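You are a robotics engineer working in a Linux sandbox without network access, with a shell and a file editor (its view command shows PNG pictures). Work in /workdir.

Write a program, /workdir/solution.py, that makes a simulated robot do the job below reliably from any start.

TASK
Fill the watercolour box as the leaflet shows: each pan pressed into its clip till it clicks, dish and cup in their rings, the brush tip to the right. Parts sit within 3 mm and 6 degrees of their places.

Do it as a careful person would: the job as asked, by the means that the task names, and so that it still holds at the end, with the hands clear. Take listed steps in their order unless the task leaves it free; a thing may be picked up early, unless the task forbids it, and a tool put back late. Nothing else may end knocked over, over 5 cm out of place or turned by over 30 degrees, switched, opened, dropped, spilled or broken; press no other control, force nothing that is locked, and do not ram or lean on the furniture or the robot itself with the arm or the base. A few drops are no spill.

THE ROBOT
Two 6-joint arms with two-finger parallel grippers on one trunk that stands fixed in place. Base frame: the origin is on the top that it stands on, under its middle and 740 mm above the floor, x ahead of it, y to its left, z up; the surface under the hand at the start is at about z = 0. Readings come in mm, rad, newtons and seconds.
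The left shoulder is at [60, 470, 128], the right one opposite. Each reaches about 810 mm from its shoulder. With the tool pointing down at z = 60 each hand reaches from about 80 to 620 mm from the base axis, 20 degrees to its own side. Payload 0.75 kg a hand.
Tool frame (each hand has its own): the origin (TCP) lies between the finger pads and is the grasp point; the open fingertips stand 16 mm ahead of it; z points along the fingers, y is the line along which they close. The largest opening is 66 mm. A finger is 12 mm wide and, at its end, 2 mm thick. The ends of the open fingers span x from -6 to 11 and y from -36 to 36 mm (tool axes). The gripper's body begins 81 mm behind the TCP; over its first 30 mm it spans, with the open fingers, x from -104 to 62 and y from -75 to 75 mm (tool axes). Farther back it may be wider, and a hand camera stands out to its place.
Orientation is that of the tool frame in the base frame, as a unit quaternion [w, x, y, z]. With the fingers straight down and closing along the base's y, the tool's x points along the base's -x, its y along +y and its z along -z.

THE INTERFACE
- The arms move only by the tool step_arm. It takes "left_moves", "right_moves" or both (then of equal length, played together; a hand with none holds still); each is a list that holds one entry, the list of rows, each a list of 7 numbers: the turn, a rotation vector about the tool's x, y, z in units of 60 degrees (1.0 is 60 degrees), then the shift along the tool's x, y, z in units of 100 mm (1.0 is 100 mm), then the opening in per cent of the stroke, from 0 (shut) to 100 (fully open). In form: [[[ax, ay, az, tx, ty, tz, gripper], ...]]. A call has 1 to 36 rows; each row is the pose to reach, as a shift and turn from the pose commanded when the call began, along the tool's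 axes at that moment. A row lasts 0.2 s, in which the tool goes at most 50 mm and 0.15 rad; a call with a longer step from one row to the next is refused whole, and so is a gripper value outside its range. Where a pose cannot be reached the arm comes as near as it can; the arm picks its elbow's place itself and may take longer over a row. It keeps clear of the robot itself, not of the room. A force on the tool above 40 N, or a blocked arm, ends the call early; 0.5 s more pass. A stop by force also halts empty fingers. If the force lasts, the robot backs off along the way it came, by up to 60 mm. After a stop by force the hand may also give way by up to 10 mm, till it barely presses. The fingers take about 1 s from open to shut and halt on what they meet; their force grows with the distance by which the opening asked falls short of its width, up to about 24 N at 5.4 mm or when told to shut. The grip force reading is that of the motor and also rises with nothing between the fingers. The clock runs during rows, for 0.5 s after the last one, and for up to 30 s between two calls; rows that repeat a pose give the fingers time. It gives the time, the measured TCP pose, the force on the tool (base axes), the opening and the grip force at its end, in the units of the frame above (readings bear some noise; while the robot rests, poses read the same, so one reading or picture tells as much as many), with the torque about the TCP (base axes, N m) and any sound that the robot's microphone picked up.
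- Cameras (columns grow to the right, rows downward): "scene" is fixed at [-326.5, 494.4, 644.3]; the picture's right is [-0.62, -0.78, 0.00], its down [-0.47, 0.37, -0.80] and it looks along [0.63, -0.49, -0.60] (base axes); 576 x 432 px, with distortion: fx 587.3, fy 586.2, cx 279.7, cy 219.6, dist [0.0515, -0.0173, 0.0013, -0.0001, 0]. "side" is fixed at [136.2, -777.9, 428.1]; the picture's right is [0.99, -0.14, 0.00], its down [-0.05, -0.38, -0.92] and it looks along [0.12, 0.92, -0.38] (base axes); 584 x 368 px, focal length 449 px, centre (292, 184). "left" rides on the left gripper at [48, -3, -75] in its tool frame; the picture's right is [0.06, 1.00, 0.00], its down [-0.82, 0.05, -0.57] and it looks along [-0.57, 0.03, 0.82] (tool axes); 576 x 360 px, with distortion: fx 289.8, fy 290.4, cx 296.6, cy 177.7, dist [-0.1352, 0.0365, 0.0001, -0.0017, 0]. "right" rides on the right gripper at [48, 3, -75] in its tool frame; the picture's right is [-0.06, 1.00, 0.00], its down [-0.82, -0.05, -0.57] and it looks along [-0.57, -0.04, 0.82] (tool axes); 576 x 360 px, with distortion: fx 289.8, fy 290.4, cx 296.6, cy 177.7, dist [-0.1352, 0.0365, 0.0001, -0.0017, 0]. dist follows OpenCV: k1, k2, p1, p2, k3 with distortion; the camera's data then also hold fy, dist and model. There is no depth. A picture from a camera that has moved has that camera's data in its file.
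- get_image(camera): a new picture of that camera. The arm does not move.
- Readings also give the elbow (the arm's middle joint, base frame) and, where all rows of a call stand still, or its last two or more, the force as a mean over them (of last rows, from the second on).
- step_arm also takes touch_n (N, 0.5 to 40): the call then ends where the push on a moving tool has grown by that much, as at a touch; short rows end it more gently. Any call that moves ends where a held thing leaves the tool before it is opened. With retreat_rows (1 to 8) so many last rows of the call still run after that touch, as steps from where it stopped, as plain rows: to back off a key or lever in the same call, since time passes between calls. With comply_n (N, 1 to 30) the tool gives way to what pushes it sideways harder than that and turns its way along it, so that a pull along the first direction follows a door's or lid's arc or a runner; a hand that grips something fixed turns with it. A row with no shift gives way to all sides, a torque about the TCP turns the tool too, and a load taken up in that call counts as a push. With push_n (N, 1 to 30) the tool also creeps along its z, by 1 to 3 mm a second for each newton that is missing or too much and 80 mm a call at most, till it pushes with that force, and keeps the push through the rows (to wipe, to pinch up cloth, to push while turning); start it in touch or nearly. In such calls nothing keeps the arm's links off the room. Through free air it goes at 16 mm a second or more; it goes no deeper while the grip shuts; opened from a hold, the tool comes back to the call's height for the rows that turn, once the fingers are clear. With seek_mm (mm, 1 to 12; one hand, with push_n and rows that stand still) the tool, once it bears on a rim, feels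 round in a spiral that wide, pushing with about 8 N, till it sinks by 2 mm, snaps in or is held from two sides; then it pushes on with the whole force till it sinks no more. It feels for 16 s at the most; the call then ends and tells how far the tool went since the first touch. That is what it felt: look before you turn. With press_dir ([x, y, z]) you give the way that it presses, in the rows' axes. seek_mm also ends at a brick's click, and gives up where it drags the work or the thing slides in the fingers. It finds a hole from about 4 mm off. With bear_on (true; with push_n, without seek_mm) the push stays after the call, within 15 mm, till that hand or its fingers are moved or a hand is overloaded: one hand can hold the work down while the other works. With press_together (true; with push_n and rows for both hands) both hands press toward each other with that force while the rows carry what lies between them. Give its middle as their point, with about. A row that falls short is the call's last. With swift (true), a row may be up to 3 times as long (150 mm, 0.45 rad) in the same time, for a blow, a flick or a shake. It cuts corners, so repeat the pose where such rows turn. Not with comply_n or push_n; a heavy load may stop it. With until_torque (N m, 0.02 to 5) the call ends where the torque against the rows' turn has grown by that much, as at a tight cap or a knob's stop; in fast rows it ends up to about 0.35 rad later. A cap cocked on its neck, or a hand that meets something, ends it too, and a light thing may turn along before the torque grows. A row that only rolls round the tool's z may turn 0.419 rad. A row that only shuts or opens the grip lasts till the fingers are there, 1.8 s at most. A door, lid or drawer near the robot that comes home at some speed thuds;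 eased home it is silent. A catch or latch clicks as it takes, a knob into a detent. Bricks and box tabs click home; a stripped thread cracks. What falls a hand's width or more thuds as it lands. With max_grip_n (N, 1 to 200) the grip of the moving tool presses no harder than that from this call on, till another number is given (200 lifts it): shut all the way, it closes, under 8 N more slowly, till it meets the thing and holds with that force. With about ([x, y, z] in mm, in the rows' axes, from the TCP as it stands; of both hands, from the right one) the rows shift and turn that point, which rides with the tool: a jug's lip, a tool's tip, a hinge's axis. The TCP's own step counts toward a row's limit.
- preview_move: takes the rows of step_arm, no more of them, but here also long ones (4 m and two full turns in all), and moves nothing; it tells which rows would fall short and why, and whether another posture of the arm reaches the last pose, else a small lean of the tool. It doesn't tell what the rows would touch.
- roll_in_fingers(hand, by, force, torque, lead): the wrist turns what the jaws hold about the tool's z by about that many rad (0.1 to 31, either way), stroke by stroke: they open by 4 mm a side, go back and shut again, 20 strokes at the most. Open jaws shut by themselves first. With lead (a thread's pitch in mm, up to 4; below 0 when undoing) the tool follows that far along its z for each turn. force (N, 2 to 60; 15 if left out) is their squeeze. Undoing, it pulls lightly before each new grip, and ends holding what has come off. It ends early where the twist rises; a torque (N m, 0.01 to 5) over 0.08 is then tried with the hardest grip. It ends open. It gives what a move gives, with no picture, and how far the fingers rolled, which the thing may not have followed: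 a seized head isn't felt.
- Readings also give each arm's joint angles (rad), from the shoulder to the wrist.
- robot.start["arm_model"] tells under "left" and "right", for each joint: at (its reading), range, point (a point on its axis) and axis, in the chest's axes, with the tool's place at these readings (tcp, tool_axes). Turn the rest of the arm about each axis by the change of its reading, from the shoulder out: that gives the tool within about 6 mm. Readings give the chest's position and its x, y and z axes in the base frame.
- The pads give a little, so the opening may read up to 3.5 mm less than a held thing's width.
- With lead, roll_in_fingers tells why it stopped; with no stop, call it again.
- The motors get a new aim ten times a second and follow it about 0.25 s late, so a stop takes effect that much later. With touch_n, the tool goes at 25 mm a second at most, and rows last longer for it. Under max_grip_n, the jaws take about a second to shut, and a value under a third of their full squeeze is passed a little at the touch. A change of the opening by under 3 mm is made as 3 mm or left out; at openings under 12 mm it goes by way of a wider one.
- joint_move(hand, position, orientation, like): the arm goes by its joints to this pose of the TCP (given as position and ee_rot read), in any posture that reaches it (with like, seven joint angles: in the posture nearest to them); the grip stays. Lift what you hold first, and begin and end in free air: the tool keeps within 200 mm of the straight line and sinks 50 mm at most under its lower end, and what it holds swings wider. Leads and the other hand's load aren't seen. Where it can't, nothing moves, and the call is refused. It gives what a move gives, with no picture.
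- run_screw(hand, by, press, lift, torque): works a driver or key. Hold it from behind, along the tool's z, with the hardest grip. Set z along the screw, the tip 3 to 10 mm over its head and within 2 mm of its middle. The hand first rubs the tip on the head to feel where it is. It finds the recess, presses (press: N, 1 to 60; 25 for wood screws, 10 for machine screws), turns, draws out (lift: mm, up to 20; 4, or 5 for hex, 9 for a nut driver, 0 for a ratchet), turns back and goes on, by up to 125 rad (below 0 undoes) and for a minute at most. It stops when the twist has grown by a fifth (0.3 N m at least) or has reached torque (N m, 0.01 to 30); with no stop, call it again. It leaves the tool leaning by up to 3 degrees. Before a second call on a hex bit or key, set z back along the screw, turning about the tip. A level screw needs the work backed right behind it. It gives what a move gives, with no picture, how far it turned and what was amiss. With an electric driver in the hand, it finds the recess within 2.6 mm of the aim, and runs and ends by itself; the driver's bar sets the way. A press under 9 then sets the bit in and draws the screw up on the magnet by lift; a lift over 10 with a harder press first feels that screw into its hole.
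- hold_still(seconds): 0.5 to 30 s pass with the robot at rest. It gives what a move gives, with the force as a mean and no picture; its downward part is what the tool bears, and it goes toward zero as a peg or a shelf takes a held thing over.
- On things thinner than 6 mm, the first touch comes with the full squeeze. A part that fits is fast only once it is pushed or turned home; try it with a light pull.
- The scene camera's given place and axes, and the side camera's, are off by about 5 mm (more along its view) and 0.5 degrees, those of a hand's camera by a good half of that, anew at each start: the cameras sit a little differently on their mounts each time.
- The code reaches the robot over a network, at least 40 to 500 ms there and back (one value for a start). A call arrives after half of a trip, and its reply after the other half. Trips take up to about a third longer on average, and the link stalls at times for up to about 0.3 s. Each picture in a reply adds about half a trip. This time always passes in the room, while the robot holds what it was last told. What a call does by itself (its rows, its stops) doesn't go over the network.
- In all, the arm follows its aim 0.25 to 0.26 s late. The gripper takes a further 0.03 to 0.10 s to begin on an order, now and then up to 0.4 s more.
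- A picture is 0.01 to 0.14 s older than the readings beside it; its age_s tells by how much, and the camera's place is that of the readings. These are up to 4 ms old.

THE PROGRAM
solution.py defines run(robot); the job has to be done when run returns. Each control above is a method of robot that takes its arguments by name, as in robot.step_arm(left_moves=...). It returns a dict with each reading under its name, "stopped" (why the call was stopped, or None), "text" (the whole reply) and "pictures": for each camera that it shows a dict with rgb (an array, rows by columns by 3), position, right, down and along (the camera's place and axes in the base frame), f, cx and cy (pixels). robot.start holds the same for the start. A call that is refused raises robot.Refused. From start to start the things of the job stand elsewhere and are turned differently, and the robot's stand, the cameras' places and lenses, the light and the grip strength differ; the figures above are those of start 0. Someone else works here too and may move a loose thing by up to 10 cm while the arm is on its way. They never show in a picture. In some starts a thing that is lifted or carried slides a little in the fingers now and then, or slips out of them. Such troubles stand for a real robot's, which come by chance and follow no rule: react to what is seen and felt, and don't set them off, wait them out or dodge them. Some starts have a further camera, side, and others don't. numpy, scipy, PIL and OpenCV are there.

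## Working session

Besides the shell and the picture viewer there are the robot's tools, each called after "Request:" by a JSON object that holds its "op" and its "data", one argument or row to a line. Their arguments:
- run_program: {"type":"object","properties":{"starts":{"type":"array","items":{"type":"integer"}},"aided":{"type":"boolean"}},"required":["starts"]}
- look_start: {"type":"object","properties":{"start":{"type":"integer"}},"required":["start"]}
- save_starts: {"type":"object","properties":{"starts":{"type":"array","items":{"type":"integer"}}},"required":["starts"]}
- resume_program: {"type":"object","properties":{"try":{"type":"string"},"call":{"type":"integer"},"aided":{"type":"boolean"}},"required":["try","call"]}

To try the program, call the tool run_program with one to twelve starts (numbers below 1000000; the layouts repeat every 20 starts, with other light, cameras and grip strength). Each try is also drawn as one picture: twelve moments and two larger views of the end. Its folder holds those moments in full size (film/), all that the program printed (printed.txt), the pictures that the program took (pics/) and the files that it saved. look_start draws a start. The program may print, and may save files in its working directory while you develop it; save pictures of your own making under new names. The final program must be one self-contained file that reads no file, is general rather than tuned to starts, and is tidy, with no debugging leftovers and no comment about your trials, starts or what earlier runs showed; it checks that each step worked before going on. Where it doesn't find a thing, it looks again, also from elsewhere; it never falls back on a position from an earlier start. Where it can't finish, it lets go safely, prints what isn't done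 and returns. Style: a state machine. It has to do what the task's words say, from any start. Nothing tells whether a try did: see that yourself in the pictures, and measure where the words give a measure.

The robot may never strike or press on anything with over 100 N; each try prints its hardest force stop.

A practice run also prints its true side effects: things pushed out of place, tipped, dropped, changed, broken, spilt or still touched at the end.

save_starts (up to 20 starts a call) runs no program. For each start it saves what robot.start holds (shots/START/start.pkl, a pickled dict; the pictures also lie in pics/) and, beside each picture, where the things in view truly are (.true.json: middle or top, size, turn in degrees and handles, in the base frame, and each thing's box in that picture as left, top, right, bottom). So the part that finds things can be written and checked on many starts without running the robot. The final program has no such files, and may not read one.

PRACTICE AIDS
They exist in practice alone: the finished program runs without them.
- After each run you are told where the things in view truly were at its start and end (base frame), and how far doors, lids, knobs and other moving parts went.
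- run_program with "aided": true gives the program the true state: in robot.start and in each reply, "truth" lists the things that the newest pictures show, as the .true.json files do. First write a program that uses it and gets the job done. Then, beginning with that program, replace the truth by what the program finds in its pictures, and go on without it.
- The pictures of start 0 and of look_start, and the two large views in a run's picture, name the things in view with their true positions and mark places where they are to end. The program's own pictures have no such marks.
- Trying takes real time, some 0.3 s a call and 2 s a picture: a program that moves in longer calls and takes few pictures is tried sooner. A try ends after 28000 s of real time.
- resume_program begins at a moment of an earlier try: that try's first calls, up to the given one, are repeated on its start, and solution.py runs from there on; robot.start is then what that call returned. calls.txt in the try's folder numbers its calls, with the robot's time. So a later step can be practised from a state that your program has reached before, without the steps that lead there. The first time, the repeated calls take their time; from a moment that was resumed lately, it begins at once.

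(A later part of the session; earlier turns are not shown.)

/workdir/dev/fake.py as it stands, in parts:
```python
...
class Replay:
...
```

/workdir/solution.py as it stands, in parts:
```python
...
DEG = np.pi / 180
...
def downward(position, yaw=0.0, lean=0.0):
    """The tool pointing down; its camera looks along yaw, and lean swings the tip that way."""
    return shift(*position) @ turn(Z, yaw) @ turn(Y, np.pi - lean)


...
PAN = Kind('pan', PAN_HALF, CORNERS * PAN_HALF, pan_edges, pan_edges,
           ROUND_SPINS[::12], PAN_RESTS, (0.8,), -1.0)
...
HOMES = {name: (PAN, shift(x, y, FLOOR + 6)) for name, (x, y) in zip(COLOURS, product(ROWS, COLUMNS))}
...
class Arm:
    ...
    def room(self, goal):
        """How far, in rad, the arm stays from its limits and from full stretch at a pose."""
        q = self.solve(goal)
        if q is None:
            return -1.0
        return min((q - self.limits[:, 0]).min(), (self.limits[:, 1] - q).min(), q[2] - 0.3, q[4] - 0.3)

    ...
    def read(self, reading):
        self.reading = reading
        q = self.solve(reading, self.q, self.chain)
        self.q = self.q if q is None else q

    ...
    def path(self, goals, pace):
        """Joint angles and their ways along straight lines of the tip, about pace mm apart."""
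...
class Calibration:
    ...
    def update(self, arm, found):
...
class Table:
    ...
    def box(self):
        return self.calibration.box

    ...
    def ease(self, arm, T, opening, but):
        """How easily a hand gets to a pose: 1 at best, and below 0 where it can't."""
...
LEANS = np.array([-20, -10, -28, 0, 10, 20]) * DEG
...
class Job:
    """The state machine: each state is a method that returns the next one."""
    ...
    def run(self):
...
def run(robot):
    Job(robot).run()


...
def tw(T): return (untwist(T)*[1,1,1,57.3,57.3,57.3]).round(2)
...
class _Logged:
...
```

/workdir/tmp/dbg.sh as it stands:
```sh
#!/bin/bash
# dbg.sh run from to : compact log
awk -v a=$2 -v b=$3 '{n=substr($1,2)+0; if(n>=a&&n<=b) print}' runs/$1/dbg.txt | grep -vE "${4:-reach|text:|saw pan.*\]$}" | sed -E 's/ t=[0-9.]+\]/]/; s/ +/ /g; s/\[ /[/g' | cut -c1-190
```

```bash
cd /workdir; export OMP_NUM_THREADS=1 OPENBLAS_NUM_THREADS=1; cat > tmp/rp.py <<'EOF'
# replay a run offline up to a call; leaves job in J
import sys,pickle,time; sys.path[:0]=['.','dev','tmp']
import importlib, numpy as np
def replay(run,upto,mod='solution'):
    S=importlib.import_module(mod); from fake import Replay
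    R=Replay(run); R.log=R.log[:upto]; S._STATE['replay']=True; S.CAP=10**6
    J=S.Job(S._Logged(R))
    try: J.run()
    except Replay.End as e: print('stopped:',e)
    return S,J
EOF
cp solution.py tmp/sol15.py; cat > tmp/x1.py <<'EOF'
exec(open('tmp/rp.py').read())
S,J=replay('015_start8',246,'sol15'); globals().update({k:v for k,v in vars(S).items() if not k.startswith('__')})
tb=J.table; print([tw(T) for T in tb.shunned]); print([(t.kind.name,t.middle,t.known) for t in tb.loose])
arm=J.arms[0]; home=HOMES['blue'][1]
for lean in LEANS:
    g=downward((0,0,0.8+5*abs(np.sin(lean))),90*DEG,lean)
    print(round(lean/DEG),[(round(tb.ease(arm,tb.box@home@s@g,38,J.thing),2),round(arm.room(tb.box@home@s@g),2)) for s in PAN.spins])
EOF
time python3 tmp/x1.py; tmp/dbg.sh 015_start8 106 165 "reach|== (choose|plan_grip|approach|grip|carry|insert|press |release|check)" | grep -v "saw pan.*\]$" | head -60
```

```text
red: it is not seated yet
red: the left arm fell short
stopped: end of log
[array([ 346.84,  -12.75,   26.6 , -124.52, -127.13,   -2.86])]
[('pan', array([310.84, 112.26,  18.3 ]), True), ('pan', array([157.18, 258.52,   5.  ]), True), ('pan', array([169.62, 150.7 ,  11.46]), True), ('pan', array([381.3 , 164.81,  17.79]), True), ('pan', array([283.88, 225.37,  17.94]), True), ('dish', array([ 393.36, -201.99,   19.97]), True), ('brush', array([ 232.01, -291.74,   22.74]), True), ('cup', array([ 340.92, -405.68,   17.07]), True), ('pan', array([309.98,  50.7 ,  28.55]), False)]
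-20 [(-1.0, np.float64(0.44)), (-1.0, np.float64(0.4))]
-10 [(-1.0, np.float64(0.53)), (-1.0, np.float64(0.54))]
-28 [(-1.0, np.float64(0.3)), (-1.0, np.float64(0.25))]
0 [(-1.0, np.float64(0.43)), (-1.0, np.float64(0.66))]
10 [(-1.0, np.float64(0.38)), (-1.0, np.float64(0.66))]
20 [(-1.0, np.float64(0.36)), (-1.0, np.float64(0.45))]
[106] box [-0.02 0.07 0.1 0.1 0.04 -0.03] 0.87 231
[106] home orange [0.03 0.4 0.27 0.76 -0.21 -0.24] 1.0 172
[106] plan left [423.9 81.15 17.75 0. 0. 55.8 ] pick [-0.14 0.1 -0.98] hold [-0.29 0. 1.64 -122.06 122.06 -10.68] 45.0 [44. 30. 22.1 0. 0. 0. ] True
[109] hover [-0.08 0.08 0.14 -0. -0. 0.01]
[117] grip 28.8 [1.02 -0.7 -0.1 ]
[121] held [0.2 0.06 -4.6 0.29 0.96 -0.33] 0.99 127
[121] box [0.08 -0.13 0.08 0.03 0.02 0.05] 0.84 196
[124] held [0.25 0.03 -4.68 0.35 0.99 -0.29] 1.0 127
[124] box [-0.14 -0.22 -0.06 -0.03 0.01 -0.04] 0.88 161
[124] off [0.98 -0.39 8.44]
[128] down [-1.04 0.45 1.37] [0.22 -0.52 9.75]
[129] press 14 [345.37 -6.88 20.28] [2.75 -4.1 20.88]
[130] press 18 [345.37 -6.78 20.18] [3.29 -4.86 25.27]
[131] press 22 [345.38 -6.68 20.08] [3.39 -4.71 29.83]
[132] press 26 [345.37 -6.58 20.08] [0.38 -0.98 32.26]
[138] box [0.16 0.15 0.02 0.03 -0. -0.06] 0.89 203
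[138] home red [-0.29 0.25 1.12 -0.2 0.05 0.21] 1.0 192
[138] == press_on_top red
[142] press 14 [345.96 -8.63 23.1 ] [1.55 -1.6 18.36]
[145] box [-0.03 -1.33 -0.27 0.08 -0.01 -0.23] 0.89 224
[145] home red [0.48 -3.13 2.48 -4.65 -1.47 0.55] 0.57 109
[145] == examine red
[148] plan left [346.83 -13.13 24.66 -17.64 -0.2 1.27] pick [-0. 0.04 -1. ] hold [-0.86 0. 2.36 -116.41 116.41 -20.53] 45.0 [44. 30. 22.1 0. 0. 0. ] True
[150] tri [346.85 -13.49 24.21 -17.26 -0.07 1.2 ]
[150] hover [-0.4 0.02 0.43 0.11 0.38 0.09]
[157] TROUBLE the left arm fell short
[157] == recover red
[160] == look_around red
[160] plan left [346.85 -13.49 24.21 -17.26 -0.07 1.2 ] pick [0.01 -0.61 -0.8 ] hold [-0.86 0. 2.36 -116.41 116.41 -20.53] 45.0 [44. 30. 22.1 0. 0. 0. ] True
[163] tri [346.88 -13.28 24.51 -18.17 -0.23 1.26]
[163] hover [-0.02 -0.03 -0.38 0.16 0.91 0.01]
real	1m21.540s
user	1m18.294s
sys	0m2.011s
```

```bash
cd /workdir && wc -l src/*.py dev/hook.py && cat build.sh && ls runs | tail -30
```

```text
  318 src/a_core.py
  121 src/b_models.py
  307 src/c_arm.py
  336 src/d_things.py
  259 src/e_plan.py
  491 src/f_job.py
   59 dev/hook.py
 1891 total
#!/bin/bash
# build.sh [extra.py|-] [run ncalls]
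cd /workdir; X=""; if [ -n "$1" ] && [ "$1" != "-" ]; then X=$1; fi
cat src/a_core.py src/b_models.py src/d_things.py src/c_arm.py src/e_plan.py src/f_job.py $X dev/hook.py > solution.py
if [ -n "$2" ]; then echo "RESUME=('$2',$3)" >> solution.py; fi
python3 -c "import solution"
004_start4
004_start5
005_start11
006_start13
007_start0
008_start0
012_start0
013_start14
013_start4
013_start6
014_start13
014_start15
014_start17
014_start18
014_start4
014_start5
014_start6
014_start8
015_start1
015_start10
015_start13
015_start15
015_start17
015_start18
015_start2
015_start3
015_start5
015_start7
015_start8
015_start9
```

```bash
cd /workdir && cat src/f_job.py
```

```text
# ---------------------------------------------------------------- the job

# Views of the box for calibration: the point aimed at, yaw, lean and distance, for the left arm.
CALIBRATION_VIEWS = [((0, 100), -90, 25, 300), ((0, 30), -90, 15, 200), ((0, 60), -160, 0, 200),
                     ((0, 50), 0, 0, 190), ((0, 60), 45, -20, 220), ((0, 40), 90, -20, 170),
                     ((20, -10), 90, -25, 150)]
# Points aimed at to look over an arm's side of the table; the later ones only while something is missing.
SURVEY = [(x, 240) for x in (90, 195, 300, 405)]
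SURVEY_FURTHER = [(x, y) for y, xs in ((90, (450, 350, 250, 150)), (350, (150, 250, 350, 450)),
                                       (-80, (430, 130))) for x in xs]
HOVER, CLOSE = 30.0, 8.5
IN_HAND = spread(np.array([1.0, 0.6, 0.8]), np.array([1.5, 2.5, 1.5]))
PRESSES, HARDEST = (14, 18, 22, 26, 30, 34), 31.0
TRIES = 20


class Job:
    """The state machine: each state is a method that returns the next one."""

    def __init__(self, robot):
        self.robot = robot
        self.arms = [Arm(robot, 'left'), Arm(robot, 'right')]
        self.calibration = Calibration(self.arms)
        self.table = Table(self.calibration)
        self.arm, self.parked, self.calibrated = self.arms[0], set(), set()
        self.box_known = False
        self.tries, self.passed_over, self.second_round = Counter(), [], False
        self.name = self.thing = self.plan = None
        self.gripped = self.hold = self.box_seen = None
        self.placing, self.goes, self.top_presses = False, 0, 0

    def run(self):
        state, troubles = self.choose, 0
        while state is not None:
            note('==', state.__name__, self.name)  #D
            try:
                state = state()
            except (Trouble, self.robot.Refused, np.linalg.LinAlgError) as trouble:
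                print(f'{self.name or "preparing"}: {trouble}')
                note('TROUBLE', trouble)  #D
                if isinstance(trouble, OutOfReach) or state == self.grip:
                    self.table.shunned.append(self.arm.goal)
                troubles += 1
                state = self.recover if troubles < 30 else self.give_up if troubles < 33 else None
        undone = [name for name in HOMES if name not in self.table.seated]
        print('Not done: ' + ', '.join(undone) if undone else 'The box is filled.')

    # helpers

    @property
    def side(self):
        return 1 if self.arm is self.arms[0] else -1

    @property
    def handy_arms(self):
        """Both arms, first that on the side where the thing in turn belongs."""
        return self.arms if HOMES[self.name][0] is PAN else self.arms[::-1]

    def travel(self, goal):
        held = None if self.hold is None else place(self.hold, self.thing.kind.hull)
        self.parked.discard(self.arm)
        self.arm.resume()
        self.arm.move(*self.table.route(self.arm, goal, held))

    def park(self):
        if self.arm not in self.parked:
            self.arm.opening = FULL_OPENING
            self.travel(downward((250, 420 * self.side, 200)))
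            self.parked.add(self.arm)

    def use(self, arm):
        if arm is not self.arm:
            self.park()
            self.arm = arm

    def look_at(self, point, distance, yaws=(0, -45, -90, 45, 90), leans=(-10, 8, -22, 22)):
        """A view of a point on the table from the first of these sides that the hand can take."""
        if self.hold is None:
            self.arm.opening = FULL_OPENING
        for yaw, lean in product(yaws, leans):
            T = self.arm.aimed((*point[:2], FLOOR), yaw * self.side * DEG, lean * DEG, distance)
            if self.table.ease(self.arm, T, FULL_OPENING, None) > 0.1:
                self.travel(T)
                return self.arm.look()
        return None

    def notice(self, view, expected=None, trusted=False, inside=False):
        """Takes what a view shows into the list of loose things; a trusted thing that fits has no rival."""
        if view is None:
            return []
        kinds = [kind for name, (kind, _) in HOMES.items() if name not in self.table.seated]
        again = list(filter(None, [expected and found_again(view, self.table, expected)]))
        sure = [thing for thing in again if trusted and thing.score > 0.8]
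        found = sifted(again + find_things(view, self.table, kinds, sure, inside))
        for thing in found:  #D
            note('   saw', thing.kind.name, tw(thing.T), round(thing.score, 2), thing.paint)  #D
        self.table.loose = sifted(self.table.loose + found)
        return found

    def candidates(self, kinds):
        return [thing for thing in self.table.loose
                if thing.kind in kinds and not any(thing.is_at(spot) for spot in self.passed_over)]

    def identify(self, name):
        """The loose thing of that name, or else a pan whose paint doesn't show."""
        things = self.candidates([HOMES[name][0]])
        painted = [thing for thing in things if thing.paint is not None]
        if painted:
            pans = painted + [thing for thing in self.table.seated.values() if thing.kind is PAN]
            index = name_colours([pan.paint for pan in pans]).get(name, len(pans))
            if index < len(painted):
                return painted[index]
        return max((thing for thing in things if thing.paint is None), key=lambda t: t.quality, default=None)

    def missing(self, kinds):
        """Whether the thing in turn is still to be found; at the outset, any of these kinds."""
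        wanted = sum(kind in kinds for name, (kind, _) in HOMES.items() if name not in self.table.seated)
        return self.identify(self.name) is None if self.name else wanted > len(self.candidates(kinds))

    def holding(self):
        return self.plan.width - 5 < self.arm.width < self.plan.width + 3

    def see_held(self, view):
        """Measures how the thing sits in the fingers; it may have slid since it was gripped."""
        edges, expected = self.thing.kind.on_white, self.arm.tip @ self.gripped
        axes = pose(self.gripped[:3, :3])
        found = fit(view, edges, expected, turned(IN_HAND, axes))
        if found.score < 0.8:
            slides = grid(around(9, 1), [0], around(9, 1.5), [0], around(30, 6) * DEG, [0]) @ adjoint(axes)
            slid = fit(view, edges, sweep([view], edges, expected, slides), turned(4 * IN_HAND, axes))
            if slid.score > found.score + 0.15 and slid.count > 1.25 * found.count:
                found, self.gripped = slid, inv(self.arm.tip) @ slid.T
        note('   held', tw(inv(self.arm.tip) @ found.T @ inv(self.plan.hold)), round(found.score, 2), found.count)  #D
        if not self.holding() or found.score < 0.4:
            raise Trouble('it is not in the fingers as it was gripped')
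        self.hold = inv(self.arm.tip) @ found.T

    def see_box(self, view, reach, more=()):
        """Measures the box's pose in this view, near where it was seen last; says if it is there."""
        box = self.box_seen
        bodies = self.table.seated_hulls(box) + [thing.hull for thing in self.table.loose] + list(more)
        mask = view.covering(bodies, 4)
        cov = spread(reach / 3, 0.1 + reach / 10)
        shifts = grid(around(reach, 0.75), around(reach, 0.75), [0], [0], [0], around(reach, 2) * DEG / 4)
        starts = box, sweep([view], box_edges, box, shifts, mask=mask)
        found = max((fit(view, box_edges, box, cov, (4, 3, 2, 2), mask, T) for T in starts),
                    key=lambda found: found.count / (1 + (np.hypot(*(found.T - box)[:2, 3]) / 7) ** 2))
        note('   box', tw(inv(box) @ found.T), round(found.score, 2), found.count)  #D
        if found.score < 0.54 * self.arm.clarity or found.count < 40:
            return False
        self.box_seen = found.T
        return True

    def tip_for(self, *offset):
        """The tip's pose that has the held thing that far from its place, in the box's axes."""
        return self.box_seen @ shift(*offset) @ self.plan.goal @ inv(self.hold)

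    def off_goal(self):
        """Where the held thing is from its goal, in the box's axes."""
        return place(inv(self.box_seen) @ self.arm.tip, self.hold[:3, 3]) - self.plan.goal[:3, 3]

    def at_home(self, view, name):
        """Whether a view shows that thing in its place."""
        kind, home = HOMES[name]
        others = [place(self.box_seen @ HOMES[other][1], thing.kind.hull)
                  for other, thing in self.table.seated.items() if other != name]
        found = fit(view, kind.on_white, self.box_seen @ home, spread(1.5, 3), mask=view.covering(others, 1))
        off = untwist(inv(self.box_seen @ home) @ found.T)
        note('   home', name, tw(twist(off)), round(found.score, 2), found.count)  #D
        return found.score > 0.4 and np.linalg.norm(off[:3]) < 2.7 and np.linalg.norm(off[3:]) < 5 * DEG

    def press_until_click(self, point):
        """Presses harder and harder; it ends early if the hand sinks further than a clip would let it."""
        lowest = self.arm.tip[2, 3] - 3.5
        for force in PRESSES:
            if not self.arm.clicked and self.arm.tip[2, 3] > lowest and np.linalg.norm(self.arm.force) < HARDEST:
                self.arm.press(point, force)
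                note('   press', force, self.arm.tip[:3, 3], self.arm.force)  #D

    def lower_and_let_go(self):
        """Lowers the held thing onto what is under it, lets go and draws back."""
        arm, solids = self.arm, self.table.floors() + self.table.obstacles()
        hull = place(arm.tip @ self.hold, self.thing.kind.hull)
        gap = next(gap for gap in np.arange(0, 900, 0.5) if distances(hull - gap * Z, solids).min() < 0.8)
        low = shift(0, 0, -gap) @ arm.tip
        arm.move(raised(low, 8), pace=10)
        arm.move(low, pace=2, hold=1)
        self.hold = None
        arm.grip(self.plan.opening)
        arm.move(raised(arm.tip, HOVER), pace=10)

    # states

    def find_box(self):
        """Finds the box from above, wherever it is."""
        for x, y, yaw in ((250, 20, -70), (300, -40, -100), (200, 60, -30), (250, 120, -70), (330, 60, 0)):
            view = self.look_at((x, y * self.side - 40), 340, (yaw,), (12, 0, 24))
            if view is not None:
                if self.box_known:
                    self.calibration.loosen(30, 15)
                _, found = self.calibration.search(self.arm, view)
                note('   search', tw(found.T), found.score, found.count)  #D
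                if self.calibration.sure(found):
                    self.calibration.update(self.arm, found)
                    self.box_known = True
                    return self.choose if self.hold is None else self.carry
        print('The box is not to be seen.')
        return self.give_up

    def calibrate(self):
        """Learns the arm's errors from views of the box."""
        self.use(next(arm for arm in reversed(self.arms) if arm not in self.calibrated))
        if not self.box_known:
            return self.find_box
        views, scores = [], []
        first = [((0, 20), -70, 12, 340)] if self.calibrated else []
        for (x, y), yaw, lean, distance in first + CALIBRATION_VIEWS:
            view = self.look_at(place(self.table.box, (x, y * self.side, 0)), distance, (yaw,), (lean,))
            found = view and self.calibration.track(self.arm, view)
            note('   cal', found and (found.score, found.count))  #D
            if found and self.calibration.sure(found):
                self.calibration.update(self.arm, found)
                view.T = self.arm.tip @ self.arm.mount
                views.append(view)
                scores.append(found.score)
        if len(views) < 4:
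            self.box_known = False
            raise Trouble('the box showed in too few views')
        self.calibrated.add(self.arm)
        self.arm.clarity = np.median(scores)
        self.table.views += views[2:]
        return self.survey

    def survey(self):
        """Looks over the arm's side of the table, and further while something is missing."""
        kinds = [PAN] if self.side > 0 else [DISH, CUP, BRUSH]
        views = [self.look_at((x, y * self.side), 275) for x, y in SURVEY]
        views = [view for view in views if view is not None]
        if self.name is None or self.table.board is None:
            self.table.views += views
            self.table.find_board_and_leaflet()
            note('   board', tw(self.table.board), 'leaflet', tw(self.table.leaflet), 'box', tw(self.table.box))  #D
        self.table.loose = [thing for thing in self.table.loose if thing.kind not in kinds]
        for view in views:
            self.notice(view)
        middle = self.table.box[:2, 3]
        further = [(middle + (x, 0), 200) for x in (-45, 35)] if self.name else []
        for point, distance in further + [((x, y * self.side), 240) for x, y in SURVEY_FURTHER]:
            if self.missing(kinds):
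                self.notice(self.look_at(point, distance), inside=distance < 240)
        return self.choose

    def choose(self):
        """Takes the next thing in the leaflet's order."""
        if len(self.calibrated) < len(self.arms):
            return self.calibrate
        todo = [name for name in HOMES if name not in self.table.seated and self.tries[name] < TRIES]
        if not todo:
            return self.inspect
        self.name = todo[0]
        self.thing = thing = self.identify(self.name)
        self.tries[self.name] += 1 if thing else TRIES // 5
        if thing is None:
            self.use(self.handy_arms[0])
            return self.survey
        plain = (thing.kind is not BRUSH and thing.known and thing.T[2, 2] > 0.99
                 and not self.table.uneven(thing.kind, thing.middle))
        return self.plan_grip if plain or thing.side_views is not None else self.examine

    def examine(self):
        """Takes a slanting look at a thing whose height or top a view from above leaves in doubt."""
        self.use(self.handy_arms[0])
        doubted = self.thing
        across = doubted.T[:3, 2 if abs(doubted.T[2, 2]) < 0.7 else 1]
        yaws = heading(-across) / DEG * self.side + np.array([0, 180, 40, -40, 140, -140])
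        view = self.look_at(doubted.middle, 175, yaws, (15, 5))
        doubted.side_views = []
        if view is not None:
            self.table.loose.remove(doubted)
            for thing in self.notice(view, doubted, inside=self.table.in_box(doubted.middle)):
                thing.side_views = [view] if thing.is_at(doubted.middle) else None
            doubted.quality = 0.0
            self.table.loose = sifted(self.table.loose + [doubted])
        return self.choose

    def plan_grip(self):
        """Plans the way into the box; failing that, a way to lay the thing down more handily."""
        thing, home = self.thing, HOMES[self.name][1]
        for arm in self.handy_arms:
            self.plan = (thing.known and plan_into_box(self.table, arm, thing, home)
                         or plan_set_down(self.table, arm, thing))
            if self.plan is not None:
                note('   plan', arm.side, tw(thing.T), 'pick', self.plan.pick[:3, 2], 'hold', tw(self.plan.hold), self.plan.opening, tw(self.plan.goal), self.plan.into_box)  #D
                self.use(arm)
                return self.approach
        if not self.table.shunned:
            print(f'{self.name}: there is no way to grip it where it lies')
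            self.passed_over.append(thing.middle)
        self.table.shunned = []
        return self.choose

    def approach(self):
        """Hovers over the thing and measures it again; it may have been moved."""
        planned, plan = self.thing, self.plan
        self.arm.opening = plan.opening
        self.travel(raised(plan.pick, HOVER))
        self.table.loose.remove(planned)
        view = self.arm.look()
        for thing in self.notice(view, planned, True, self.table.in_box(planned.middle)):
            if thing.kind is planned.kind and thing.is_at(planned.middle) and thing in self.table.loose:
                thing.paint = planned.paint if thing.paint is None else thing.paint
                thing.side_views = planned.side_views
                if thing.side_views:
                    thing.T = triangulated(self.table, thing, [view, *thing.side_views])
                    note('   tri', tw(thing.T))  #D
                picks = [thing.T @ spin @ inv(plan.hold) for spin in thing.kind.spins]
                pick = min(picks, key=lambda T: np.linalg.norm(untwist(inv(plan.pick) @ T)[3:]))
                change = untwist(inv(plan.pick) @ pick)
                note('   hover', tw(twist(change)))  #D
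                if (np.linalg.norm(change[:3]) < 10 and np.linalg.norm(change[3:]) < 14 * DEG
                        and (not plan.into_box or self.identify(self.name) is thing)
                        and self.table.ease(self.arm, pick, plan.opening, thing) >= 0):
                    self.thing, self.plan = thing, plan._replace(pick=pick)
                    return self.grip
        return self.choose

    def grip(self):
        arm, plan = self.arm, self.plan
        arm.reach(raised(plan.pick, 12), 3.0, 4.0, pace=10, moves=2)
        arm.reach(plan.pick, 2.0, 1.2, pace=6, moves=6)
        hold = inv(arm.tip) @ plan.pick @ plan.hold
        arm.grip(0)
        note('   grip', arm.width, arm.force)  #D
        self.table.loose.remove(self.thing)
        if not self.holding():
            raise Trouble('the fingers closed wrongly on it')
        self.gripped = self.hold = pose(plan.hold[:3, :3], hold[:3, 3] * [1, 0, 1])
        self.goes = 0
        arm.move(raised(arm.tip, 16), pace=8)
        return self.carry if plan.into_box else self.set_down

    def set_down(self):
        """Puts the held thing on the board, and looks how it has come to lie."""
        self.travel(raised(self.plan.goal @ inv(self.plan.hold), HOVER))
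        if not self.holding():
            raise Trouble('it has left the fingers')
        self.lower_and_let_go()
        return self.look_around

    def carry(self):
        """Brings the held thing over its place and measures both."""
        self.box_seen, self.placing = self.table.box, False
        self.travel(self.tip_for(0, 0, HOVER))
        view = self.arm.look()
        self.see_held(view)
        if not self.see_box(view, 6, [place(self.arm.tip @ self.hold, self.thing.kind.hull)]):
            self.tries[self.name] += 2
            return self.find_box if self.tries[self.name] < TRIES else self.give_up
        return self.insert

    def insert(self):
        """Lowers the thing into its place, and tries again where it lands on an edge."""
        arm, aim = self.arm, np.zeros(2)
        self.placing, self.top_presses, arm.clicked = True, 0, False
        for _ in range(3):
            arm.reach(self.tip_for(0, 0, CLOSE), 1.5, 2.5, pace=10, moves=2)
            view = arm.look()
            self.see_held(view)
            self.see_box(view, 2, [place(arm.tip @ self.hold, self.thing.kind.hull)])
            note('   off', self.off_goal())  #D
            if np.hypot(*self.off_goal()[:2]) > 1.0:
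                arm.reach(self.tip_for(0, 0, CLOSE - 1.5), 1.0, 2.5, moves=4)
            arm.move(self.tip_for(*aim, -0.5), pace=2, hold=1)
            arm.press(place(arm.tip, self.hold[:3, 3]), 5)
            off = self.off_goal()
            note('   down', off, arm.force)  #D
            if arm.clicked or (off[2] < 2.6 and np.hypot(*off[:2]) < 2.7):
                return self.press if self.thing.kind is PAN else self.release
            aim = np.clip(aim - 0.5 * off[:2], -1.5, 1.5)
        self.goes += 1
        if self.goes == 2:
            raise Trouble('it does not go into its place')
        arm.move(raised(arm.tip, 16), pace=8)
        return self.carry

    def press(self):
        """Presses the pan down while it is still gripped."""
        self.press_until_click(place(self.arm.tip, self.hold[:3, 3]))
        return self.release

    def release(self):
        """Lets go; a pan is kept pressed meanwhile, or the fingers would pull it out of its clip."""
        self.arm.press(place(self.arm.tip, self.hold[:3, 3]), 7 if self.thing.kind is PAN else 0)
        self.hold = None
        self.arm.grip(self.plan.width + 8)
        return self.check

    def check(self):
        """Draws back and checks that the thing is in its place, and that a pan has clicked."""
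        arm, thing, home = self.arm, self.thing, self.box_seen @ self.plan.goal
        arm.move(at_least(arm.tip, home[2, 3] + thing.kind.half[2] + 16), pace=10)
        arm.resume()
        arm.grip(self.plan.opening)
        view = arm.look()
        self.see_box(view, 4, [place(home, thing.kind.hull)])
        x, y, _ = self.box_seen[:3, 3]
        self.calibration.box = shift(x, y, self.table.box[2, 3]) @ turn(Z, heading(self.box_seen[:3, 0]))
        in_place = self.at_home(view, self.name)
        if arm.clicked if thing.kind is PAN else in_place:
            self.table.seated[self.name] = thing
        elif in_place and self.top_presses < 2:
            return self.press_on_top
        else:
            print(f'{self.name}: it is not seated yet')
            thing.T, thing.quality = self.box_seen @ self.plan.goal, 0.0
            for found in self.notice(view, thing, in_place, True):
                found.side_views = [] if in_place and found.is_at(thing.middle) else None
        self.placing = False
        return self.choose

    def press_on_top(self):
        """Presses with the fingertips on a pan that lies in its clip but hasn't clicked."""
        arm, home = self.arm, self.box_seen @ self.plan.goal
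        axes, top = (home @ inv(self.plan.hold))[:3, :3], place(home, PAINT * Z)
        tip = pose(axes, top + 5 * np.sign(axes[2, 0]) * axes[:, 0])
        self.top_presses += 1
        arm.grip(14)
        arm.reach(raised(tip, 7), 1.5, 2.5)
        arm.move(tip, pace=2, hold=1)
        self.press_until_click(top)
        return self.check

    def recover(self):
        """Backs off upward; a thing that is still held, and not by a clip, is then put down on the board."""
        arm = self.arm
        if self.hold is None or not self.holding() or (self.placing and arm.clicked):
            self.hold = None
            arm.grip(min(FULL_OPENING, max(arm.opening, arm.width + 8)))
        with suppress(OutOfReach):
            arm.play([shift(0, 0, rise * (arm.tip[2, 3] < 120)) @ arm.command for rise in (10, 25, 40)])
        arm.in_step = False
        arm.resume()
        if self.hold is None:
            return self.check if self.placing else self.look_around
        self.placing, self.thing.T = False, arm.tip @ self.hold
        lean = tipping(self.thing.kind, inv(self.hold), 0)[0]
        goal = set_down_pose(self.table, arm, self.thing, self.hold, lean, self.plan.opening)
        if goal is None:
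            self.lower_and_let_go()
            return self.look_around
        self.plan = self.plan._replace(goal=goal, hold=self.hold, into_box=False)
        return self.set_down

    def look_around(self):
        """Looks under the hand for the thing in turn, if its place is no longer known."""
        if self.thing is not None and self.thing not in self.table.loose:
            self.thing = None
            self.notice(self.look_at(self.arm.tip[:3, 3], 200), inside=True)
        return self.choose

    def inspect(self):
        """Looks at the things that no clip holds; what has left its place is fetched again."""
        doubted = [name for name, thing in self.table.seated.items() if thing.kind is not PAN]
        for yaw in (-70, -110, 0):
            view = doubted and self.look_at(place(self.table.box, (-10, -30, 0)), 190, (yaw,))
            self.box_seen = self.table.box
            if view and self.see_box(view, 6):
                doubted = [name for name in doubted if not self.at_home(view, name)]
        for name in doubted:
            print(f'{name}: it has left its place')
            del self.table.seated[name]
            self.tries[name] += TRIES // 4
        if len(self.table.seated) < len(HOMES) and not (doubted or self.second_round):
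            self.tries, self.passed_over, self.second_round = Counter(), [], True
            return self.choose
        return self.choose if doubted else self.finish

    def give_up(self):
        if self.hold is not None:
            self.lower_and_let_go()
        return self.finish

    def finish(self):
        self.park()
        return None


def run(robot):
    Job(robot).run()
```

```bash
cd /workdir && cat src/a_core.py src/b_models.py
```

```text
"""Fill the watercolour box: ten pans, the dish, the cup and the brush.

Lengths are in mm, poses are 4 x 4 matrices in the base frame, and a twist is a
shift and a rotation vector. The hand cameras measure each thing against a model
of its edges; the box doubles as the target on which the arms are calibrated.
"""
import re
from collections import Counter, namedtuple
from contextlib import suppress
from copy import copy
from itertools import product

import cv2
import numpy as np
from scipy.optimize import linear_sum_assignment

X, Y, Z = np.eye(3)
DEG = np.pi / 180


# ---------------------------------------------------------------- geometry

def pose(rotation=np.eye(3), position=(0, 0, 0)):
    T = np.eye(4)
    T[:3, :3], T[:3, 3] = rotation, position
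    return T


def shift(x, y, z):
    return pose(position=(x, y, z))


def turn(axis, angle):
    return pose(cv2.Rodrigues(np.asarray(axis, float) * angle)[0])


def twist(x):
    return pose(cv2.Rodrigues(np.array(x[3:6], float))[0], x[:3])


def untwist(T):
    R = T[:3, :3]
    sine = np.array([R[2, 1] - R[1, 2], R[0, 2] - R[2, 0], R[1, 0] - R[0, 1]]) / 2
    angle = np.arctan2(np.linalg.norm(sine), (np.trace(R) - 1) / 2)
    vector = sine / np.sinc(angle / np.pi) if angle < 3 else cv2.Rodrigues(R.copy())[0].ravel()
    return np.r_[T[:3, 3], vector]


def inv(T):
    return pose(T[:3, :3].T, -T[:3, :3].T @ T[:3, 3])


def place(T, points):
    return np.asarray(points, float) @ T[:3, :3].T + T[:3, 3]


def adjoint(T):
    """Takes a twist in the frame T to the frame that T is given in."""
    R = T[:3, :3]
    return np.block([[R, np.cross(T[:3, 3], R.T).T], [np.zeros((3, 3)), R]])


def unit(v):
    return v / (np.linalg.norm(v, axis=-1, keepdims=True) + 1e-12)


def wrap(angle):
    return (angle + np.pi) % (2 * np.pi) - np.pi


def heading(v):
    return np.arctan2(v[1], v[0])


def between(a, b):
    return np.arccos(np.clip(unit(a) @ unit(b), -1, 1))


def nearest_rotation(M):
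    u, _, vt = np.linalg.svd(M)
    return u @ np.diag([1, 1, np.linalg.det(u @ vt)]) @ vt


def from_quaternion(q):
    v = np.array(q[1:], float)
    return turn(unit(v), 2 * np.arctan2(np.linalg.norm(v), q[0]))[:3, :3]


def to_quaternion(T):
    vector = untwist(T)[3:]
    half = np.linalg.norm(vector) / 2
    return [float(np.cos(half)), *map(float, unit(vector) * np.sin(half))]


def downward(position, yaw=0.0, lean=0.0):
    """The tool pointing down; its camera looks along yaw, and lean swings the tip that way."""
    return shift(*position) @ turn(Z, yaw) @ turn(Y, np.pi - lean)


def spread(mm, degrees):
    """The covariance of a twist from its standard deviations."""
    return np.diag(np.r_[np.ones(3) * mm, np.ones(3) * degrees * DEG] ** 2)


def turned(cov, T):
    """A twist's covariance in the axes of the frame T."""
    axes = adjoint(pose(T[:3, :3]))
    return axes.T @ cov @ axes


def grid(*axes):
    return np.array(list(product(*axes)), float)


def around(reach, step):
    return np.arange(-reach, reach + step / 2, step)


# ---------------------------------------------------------------- pictures

def camera_pose(picture):
    axes = np.array([picture['right'], picture['down'], picture['along']], float).T
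    return pose(nearest_rotation(axes), picture['position'])


class View:
    """A picture with the pose of its camera and a mask of what must not be used in it."""

    def __init__(self, picture, T):
        self.T = T
        self.rgb = cv2.GaussianBlur(np.asarray(picture['rgb'], np.float32), (0, 0), 0.6)
        self.focal = np.array([picture['f'], picture.get('fy', picture['f'])])
        self.centre = np.array([picture['cx'], picture['cy']])
        self.dist = np.array(picture.get('dist', np.zeros(5)), float)
        self.mask = np.zeros(self.rgb.shape[:2], np.uint8)
        self.white = max(np.percentile(self.rgb[:170].mean(2), 98), 60.0)

    @property
    def eye(self):
        return self.T[:3, 3]

    def project(self, points):
        """Pixels of points; those far outside the field of view stay outside the picture."""
        c = (np.asarray(points, float) - self.eye) @ self.T[:3, :3]
        depth = np.maximum(c[..., 2], np.hypot(c[..., 0], c[..., 1]) / 2.2 + 1e-9)
        x, y = c[..., 0] / depth, c[..., 1] / depth
        k1, k2, p1, p2, k3 = self.dist
        r2 = x * x + y * y
        gain = 1 + r2 * (k1 + r2 * (k2 + r2 * k3))
        u = x * gain + 2 * p1 * x * y + p2 * (r2 + 2 * x * x)
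        v = y * gain + 2 * p2 * x * y + p1 * (r2 + 2 * y * y)
        return np.stack([u, v], -1) * self.focal + self.centre

    def flat(self, pixels):
        """Pixels as x / z and y / z in the camera's frame."""
        seen = ((np.asarray(pixels, float) - self.centre) / self.focal).reshape(-1, 1, 2)
        return cv2.undistortPointsIter(seen, np.eye(3), self.dist, None, None, (3, 30, 1e-8))[:, 0]

    def rays(self, pixels):
        flat = self.flat(pixels)
        return unit(np.c_[flat, np.ones(len(flat))]) @ self.T[:3, :3].T

    def on_level(self, pixels, z):
        rays = self.rays(pixels)
        return self.eye + rays * ((z - self.eye[2]) / np.minimum(rays[:, 2], -0.05))[:, None]

    def sample(self, pixels, image=None, method=cv2.INTER_LINEAR):
        """Values at a table (rows, columns, 2) of pixels."""
        return cv2.remap(self.rgb if image is None else image, pixels.astype(np.float32), None,
                         method, borderMode=cv2.BORDER_REPLICATE)

    def usable(self, pixels, mask=None):
        mask = self.mask if mask is None else mask
        last = np.array(mask.shape[::-1]) - 3
        inner = np.clip(pixels, 2, last)
        index = np.rint(inner).astype(int)
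        return (inner == pixels).all(-1) & (mask[index[..., 1], index[..., 0]] == 0)

    def covering(self, bodies, margin=3):
        """The view's mask with the outlines of convex bodies added."""
        mask = self.mask.copy()
        for points in bodies:
            if ((points - self.eye) @ self.T[:3, 2]).min() > 1:
                hull = cv2.convexHull(np.rint(self.project(points)).astype(np.int32))
                cv2.fillConvexPoly(mask, hull, 1)
                cv2.polylines(mask, [hull], True, 1, 2 * margin)
        return mask

    def stained(self, points):
        """The view in black where it has the colour that most of these points have, else in white."""
        pixels = self.project(points)
        pixels = pixels[self.usable(pixels)]
        if len(pixels) < 30:
            return None
        off = np.log((self.rgb + 10) / (np.median(self.sample(pixels[None])[0], axis=0) + 10))
        shade = off.mean(2, keepdims=True)
        tint = np.linalg.norm(off - shade, axis=2, keepdims=True)
        view = copy(self)
        view.rgb, view.white = np.minimum(1, np.hypot(shade / 0.8, tint / 0.2)), 2.0
        return view


# ---------------------------------------------------------------- fitting edges

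# Points on the edges of a model, the way that each edge runs, the way across it, and
# which side is the brighter: +1 the one that 'across' points to, -1 the other, 0 unknown.
Edges = namedtuple('Edges', 'points along across bright')
# A fitted pose, the covariance of its twist, the share of the edges in view that lie
# where they should, and the number of those.
Fit = namedtuple('Fit', 'T cov score count')


def line(a, b, across, bright, pitch=2.0):
    a, b = np.asarray(a, float), np.asarray(b, float)
    count = max(2, int(np.linalg.norm(b - a) / pitch) + 1)
    ones = np.ones((count, 1))
    return Edges(np.linspace(a, b, count), ones * unit(b - a), ones * across, ones[:, 0] * bright)


def circle(centre, radius, bright, count=48):
    angles = np.arange(count) * 2 * np.pi / count
    out = np.c_[np.cos(angles), np.sin(angles), np.zeros(count)]
    return Edges(np.asarray(centre) + radius * out, np.cross(Z, out), out, np.full(count, float(bright)))


def join(parts):
    return Edges(*map(np.concatenate, zip(*parts)))


def only(edges, keep):
    return Edges(*(field[keep] for field in edges))


def drawn(view, model, T, mask):
    """The model's edges in view, their pixels, and the pixel normals toward the bright side."""
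    edges = model(place(inv(T), view.eye))
    pixels = view.project(place(T, edges.points))
    keep = view.usable(pixels, mask)
    edges, pixels = only(edges, keep), pixels[keep]
    along = unit(view.project(place(T, edges.points + 0.3 * edges.along)) - pixels)
    normals = along[:, ::-1] * [1, -1]
    across = view.project(place(T, edges.points + 0.3 * edges.across)) - pixels
    side = np.where((across * normals).sum(1) < 0, -1, 1) * np.where(edges.bright < 0, -1, 1)
    return edges, pixels, normals * side[:, None]


def find_edges(view, edges, pixels, normals, reach, mask):
    """Along each normal: the offset of the likeliest edge, its weight and its sense."""
    steps = np.arange(-reach - 1, reach + 1.01, 0.5)
    spots = pixels[:, None] + steps[:, None] * normals[:, None]
    profile = view.sample(spots, method=cv2.INTER_CUBIC)
    slope = profile[:, 2:] - profile[:, :-2]
    pale = profile.min(2)
    sense = np.where(pale[:, 2:] < pale[:, :-2], -1.0, 1.0)
    strength = np.sqrt((slope ** 2).mean(2)) / view.white
    strength *= np.where(edges.bright[:, None] == 0, 1, sense)
    before, middle, after = strength[:, :-2], strength[:, 1:-1], strength[:, 2:]
    steps = steps[2:-2]
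    merit = middle / (abs(middle) + 0.06) * np.exp(-0.5 * (steps / reach) ** 2)
    merit *= (middle >= before) & (middle > after) & (middle > 0.014)
    merit *= view.usable(spots[:, 2:-2], mask)
    best = np.arange(len(pixels)), merit.argmax(1)
    bend = np.minimum(before[best] - 2 * middle[best] + after[best], -1e-9)
    offset = steps[best[1]] + np.clip(0.25 * (before[best] - after[best]) / bend, -0.5, 0.5)
    weight = (merit[best] > 0) * middle[best] / (abs(middle[best]) + 0.04)
    return offset, weight, sense[:, 1:-1][best]


def fit(view, model, prior, cov, reaches=(6, 4, 3, 2, 2), mask=None, start=None):
    """Fits a model's pose to the picture, with a Gaussian prior on its twist.

    Blur and glare move each edge toward its dark side; that is fitted along with the pose.
    """
    known = np.zeros((7, 7))
    known[:6, :6], known[6, 6] = np.linalg.inv(cov), 4.0
    state = np.r_[np.zeros(6) if start is None else untwist(inv(prior) @ start), 0.0]
    nudges = np.r_[np.full(3, 0.05), np.full(3, 0.001)]
    for reach in reaches:
        T = prior @ twist(state)
        edges, pixels, normals = drawn(view, model, T, mask)
        if len(pixels) < 12:
            return Fit(prior, cov, 0.0, 0)
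        offset, weight, sense = find_edges(view, edges, pixels, normals, reach, mask)
        nudged = [prior @ twist(state[:6] + d) for d in np.diag(nudges)]
        J = np.array([((view.project(place(N, edges.points)) - pixels) * normals).sum(1)
                      for N in nudged]).T / nudges
        J = np.c_[J, -sense]
        offset += sense * state[6]
        step = np.zeros(7)
        for scale in (reach, reach / 2, reach / 4, reach / 4):
            weighted = J.T * (weight / (1 + ((offset - J @ step) / scale) ** 2))
            information = weighted @ J + known
            step = np.linalg.solve(information, weighted @ offset - known @ state)
        state += step
    good = (weight > 0) & (abs(offset - J @ step) < 0.8)
    return Fit(prior @ twist(state), np.linalg.inv(information)[:6, :6], good.mean(), int(good.sum()))


def contrasts(view, model, T, twists, blur, mask=None):
    """For each of the poses T @ twist, how much contrast the model's edges meet there."""
    edges, _, normals = drawn(view, model, T, mask)
    if len(normals) < 12:
        return np.zeros(len(twists))
    every = slice(None, None, len(normals) // 300 + 1)
    edges, normals = only(edges, every), normals[every]
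    grey = cv2.GaussianBlur(view.rgb.min(2), (0, 0), blur) * (blur / view.white)
    slopes = np.dstack(np.gradient(grey)[::-1])
    poses = np.array([T @ twist(x) for x in twists])
    pixels = view.project(edges.points @ poses[:, :3, :3].transpose(0, 2, 1) + poses[:, None, :3, 3])
    contrast = (view.sample(pixels, slopes) * normals).sum(2)
    contrast = np.where(edges.bright == 0, abs(contrast), contrast)
    return (np.tanh(contrast / 0.08) * view.usable(pixels, mask)).sum(1)


def sweep(views, model, T, twists, blur=1.5, mask=None):
    """Of the poses T @ twist, the one whose edges meet the most contrast in all views."""
    total = sum(contrasts(view, model, T, twists, blur, mask) for view in views)
    return T @ twist(twists[total.argmax()]) if total.any() else T


# ---------------------------------------------------------------- the gripper

# 'The tip' is the frame with the tool's axes midway between the ends of the fingers.
TIP = shift(3, 0, 16)
FULL_OPENING = 66.0


def finger_edges(opening):
    parts = []
    for side in (1, -1):
        y = side * opening / 2
        parts += [line((5.4, y + side * 2.8, -2), (13.1, y + side * 19, -40), X, 1, 1.5),
                  line((3.5, y, 0), (-3.5, y, 0), -side * Y, 1, 0.7),
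                  line((-5.7, y + side * 0.2, -2), (-18.9, y + side * 3.8, -40), -side * Y, 1, 1.5)]
    return join(parts)


def finger_bodies(opening, length):
    """The corners of both fingers, from their ends to that far back."""
    corners = [(5, 0, 0), (5, 2, 0), (-5, 0, 0), (-5, 2, 0)]
    corners += [(x, y, -length) for x in (5 + 0.2 * length, -5 - 0.35 * length)
                for y in (0.05 * length, 2 + 0.43 * length)]
    return [(np.array(corners) + [0, opening / 2, 0]) * [1, side, 1] for side in (1, -1)]


def gripper_shadow(opening):
    """The convex parts of the gripper that its own camera sees."""
    rack = grid((-20, 30), (opening / 2 + 4, opening / 2 + 60), (-70, -66))
    rack[rack[:, 0] < 0, 2] += 30
    return finger_bodies(opening, 70) + [rack, rack * [1, -1, 1]]


# ---------------------------------------------------------------- the box

# The box's frame lies on the table under its middle; the rings are toward -y, on the right.
BOARD_TOP, FLOOR, RAIL, RIM = 12.0, 16.1, 19.9, 20.7
BOX_HALF = np.array([78.0, 108.0])
ROWS, COLUMNS = (44.0, -12.0), (82.0, 56.0, 30.0, 4.0, -22.0)
DISH_RING, CUP_RING = (42.1, -72.6), (-18.0, -72.6)
HOLDERS = ((-55.5, 0.0), (-55.5, 60.0))


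def box_walls():
    """The top edges of the box's walls, and the height of the foot of those that show there."""
    walls = []
    for inset, facing, foot in ((0, 1, np.nan), (3, -1, FLOOR)):
        x, y = BOX_HALF - inset
        for s in (1, -1):
            walls += [(line((s * x, -100, RIM), (s * x, 100, RIM), s * facing * X, 1, 2.5), foot),
                      (line((-70, s * y, RIM), (70, s * y, RIM), s * facing * Y, 1, 2.5), foot)]
    plain = []
    for x, s in product(ROWS, (1, -1)):
        plain.append(line((x + s * 18.6, -34, RAIL), (x + s * 18.6, 94, RAIL), s * X, 1, 3))
        for y in COLUMNS:
            plain.append(line((x + s * 15.6, y - 6, RAIL), (x + s * 15.6, y + 6, RAIL), -s * X, 1, 3))
        for y in 95 - 26 * np.arange(6) + s * 2.85:
            plain.append(line((x - 11, y, RAIL - 0.2), (x + 11, y, RAIL - 0.2), s * Y, 1, 2))
    for centre, radius in ((DISH_RING, 25.9), (CUP_RING, 17.9)):
        inner = circle((*centre, RIM + 0.2), radius, 1, 40)
        plain += [inner._replace(across=-inner.across), circle((*centre, RIM + 0.2), radius + 1.8, 1, 40)]
    walls += [(edges, np.nan) for edges in plain]
    return join(e for e, _ in walls), np.concatenate([np.full(len(e.points), z) for e, z in walls])


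BOX_WALLS, BOX_FEET = box_walls()


def box_edges(eye):
    """A wall turned away shows its top edge; the black rim, seen from inside, its foot."""
    facing = ((eye - BOX_WALLS.points) * BOX_WALLS.across).sum(1) > 0
    points = BOX_WALLS.points.copy()
    points[facing, 2] = BOX_FEET[facing]
    return only(BOX_WALLS._replace(points=points), ~np.isnan(points[:, 2]))


def rim_edges(eye):
    edges = box_edges(eye)
    return only(edges, (abs(edges.points[:, :2]) > BOX_HALF - 3.5).any(1) & (
        (edges.points * edges.across).sum(1) < 0))


def box_guesses(view, near, count=3):
    """Where, seen from above, a bright field of the box's size has a dark border."""
    pitch, half = 3.0, 110
    steps = np.arange(-half, half + 1) * pitch
    plan = grid(steps, steps, [RAIL]).reshape(len(steps), len(steps), 3)
    inward = (BOX_HALF - 3 - abs(plan[half - 45:half + 46, half - 45:half + 46, :2])).min(2)
    template = ((inward > 1) & (inward < 13)) * 1.0 - ((inward < -1) & (inward > -13))
    template = (template - template[template != 0].mean() * abs(template)).astype(np.float32)
    found = []
    for yaw in np.arange(-40, 41, 4) * DEG:
        frame = shift(*near[:2], 0) @ turn(Z, yaw)
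        pixels = view.project(place(frame, plan))
        bright = np.tanh((view.sample(pixels).min(2) / view.white - 0.55) / 0.12)
        match = cv2.filter2D((bright * view.usable(pixels)).astype(np.float32), -1, template,
                             borderType=cv2.BORDER_CONSTANT)
        i, j = np.unravel_index(match.argmax(), match.shape)
        found.append((match.max(), frame @ shift(steps[i], steps[j], 0)))
    return [T for _, T in sorted(found, key=lambda item: -item[0])[:count]]


# ---------------------------------------------------------------- the board and the leaflet

BOARD_HALF = np.array([140.0, 350.0])
# The leaflet's frame is at the middle of its foot; it leans back, toward +x.
LEAFLET_HALF, LEAFLET_LEAN = np.array([210.0, 152.0]), 29.5 * DEG


def board_edges(eye):
    x, y = BOARD_HALF
    return join(edges for s in (1, -1) for edges in (
        line((s * x, -y, BOARD_TOP), (s * x, y, BOARD_TOP), s * X, 1, 6),
        line((-x, s * y, BOARD_TOP), (x, s * y, BOARD_TOP), s * Y, 1, 6)))


def leaflet_edges(eye):
    foot, slope = LEAFLET_HALF[0] * Y, turn(Y, LEAFLET_LEAN)[:3, 2]
    sides = [line(s * foot, s * foot + 150 * slope, -s * Y, 1, 4) for s in (1, -1)]
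    return join(sides + [line(-foot, foot, X, 1, 4)])
```

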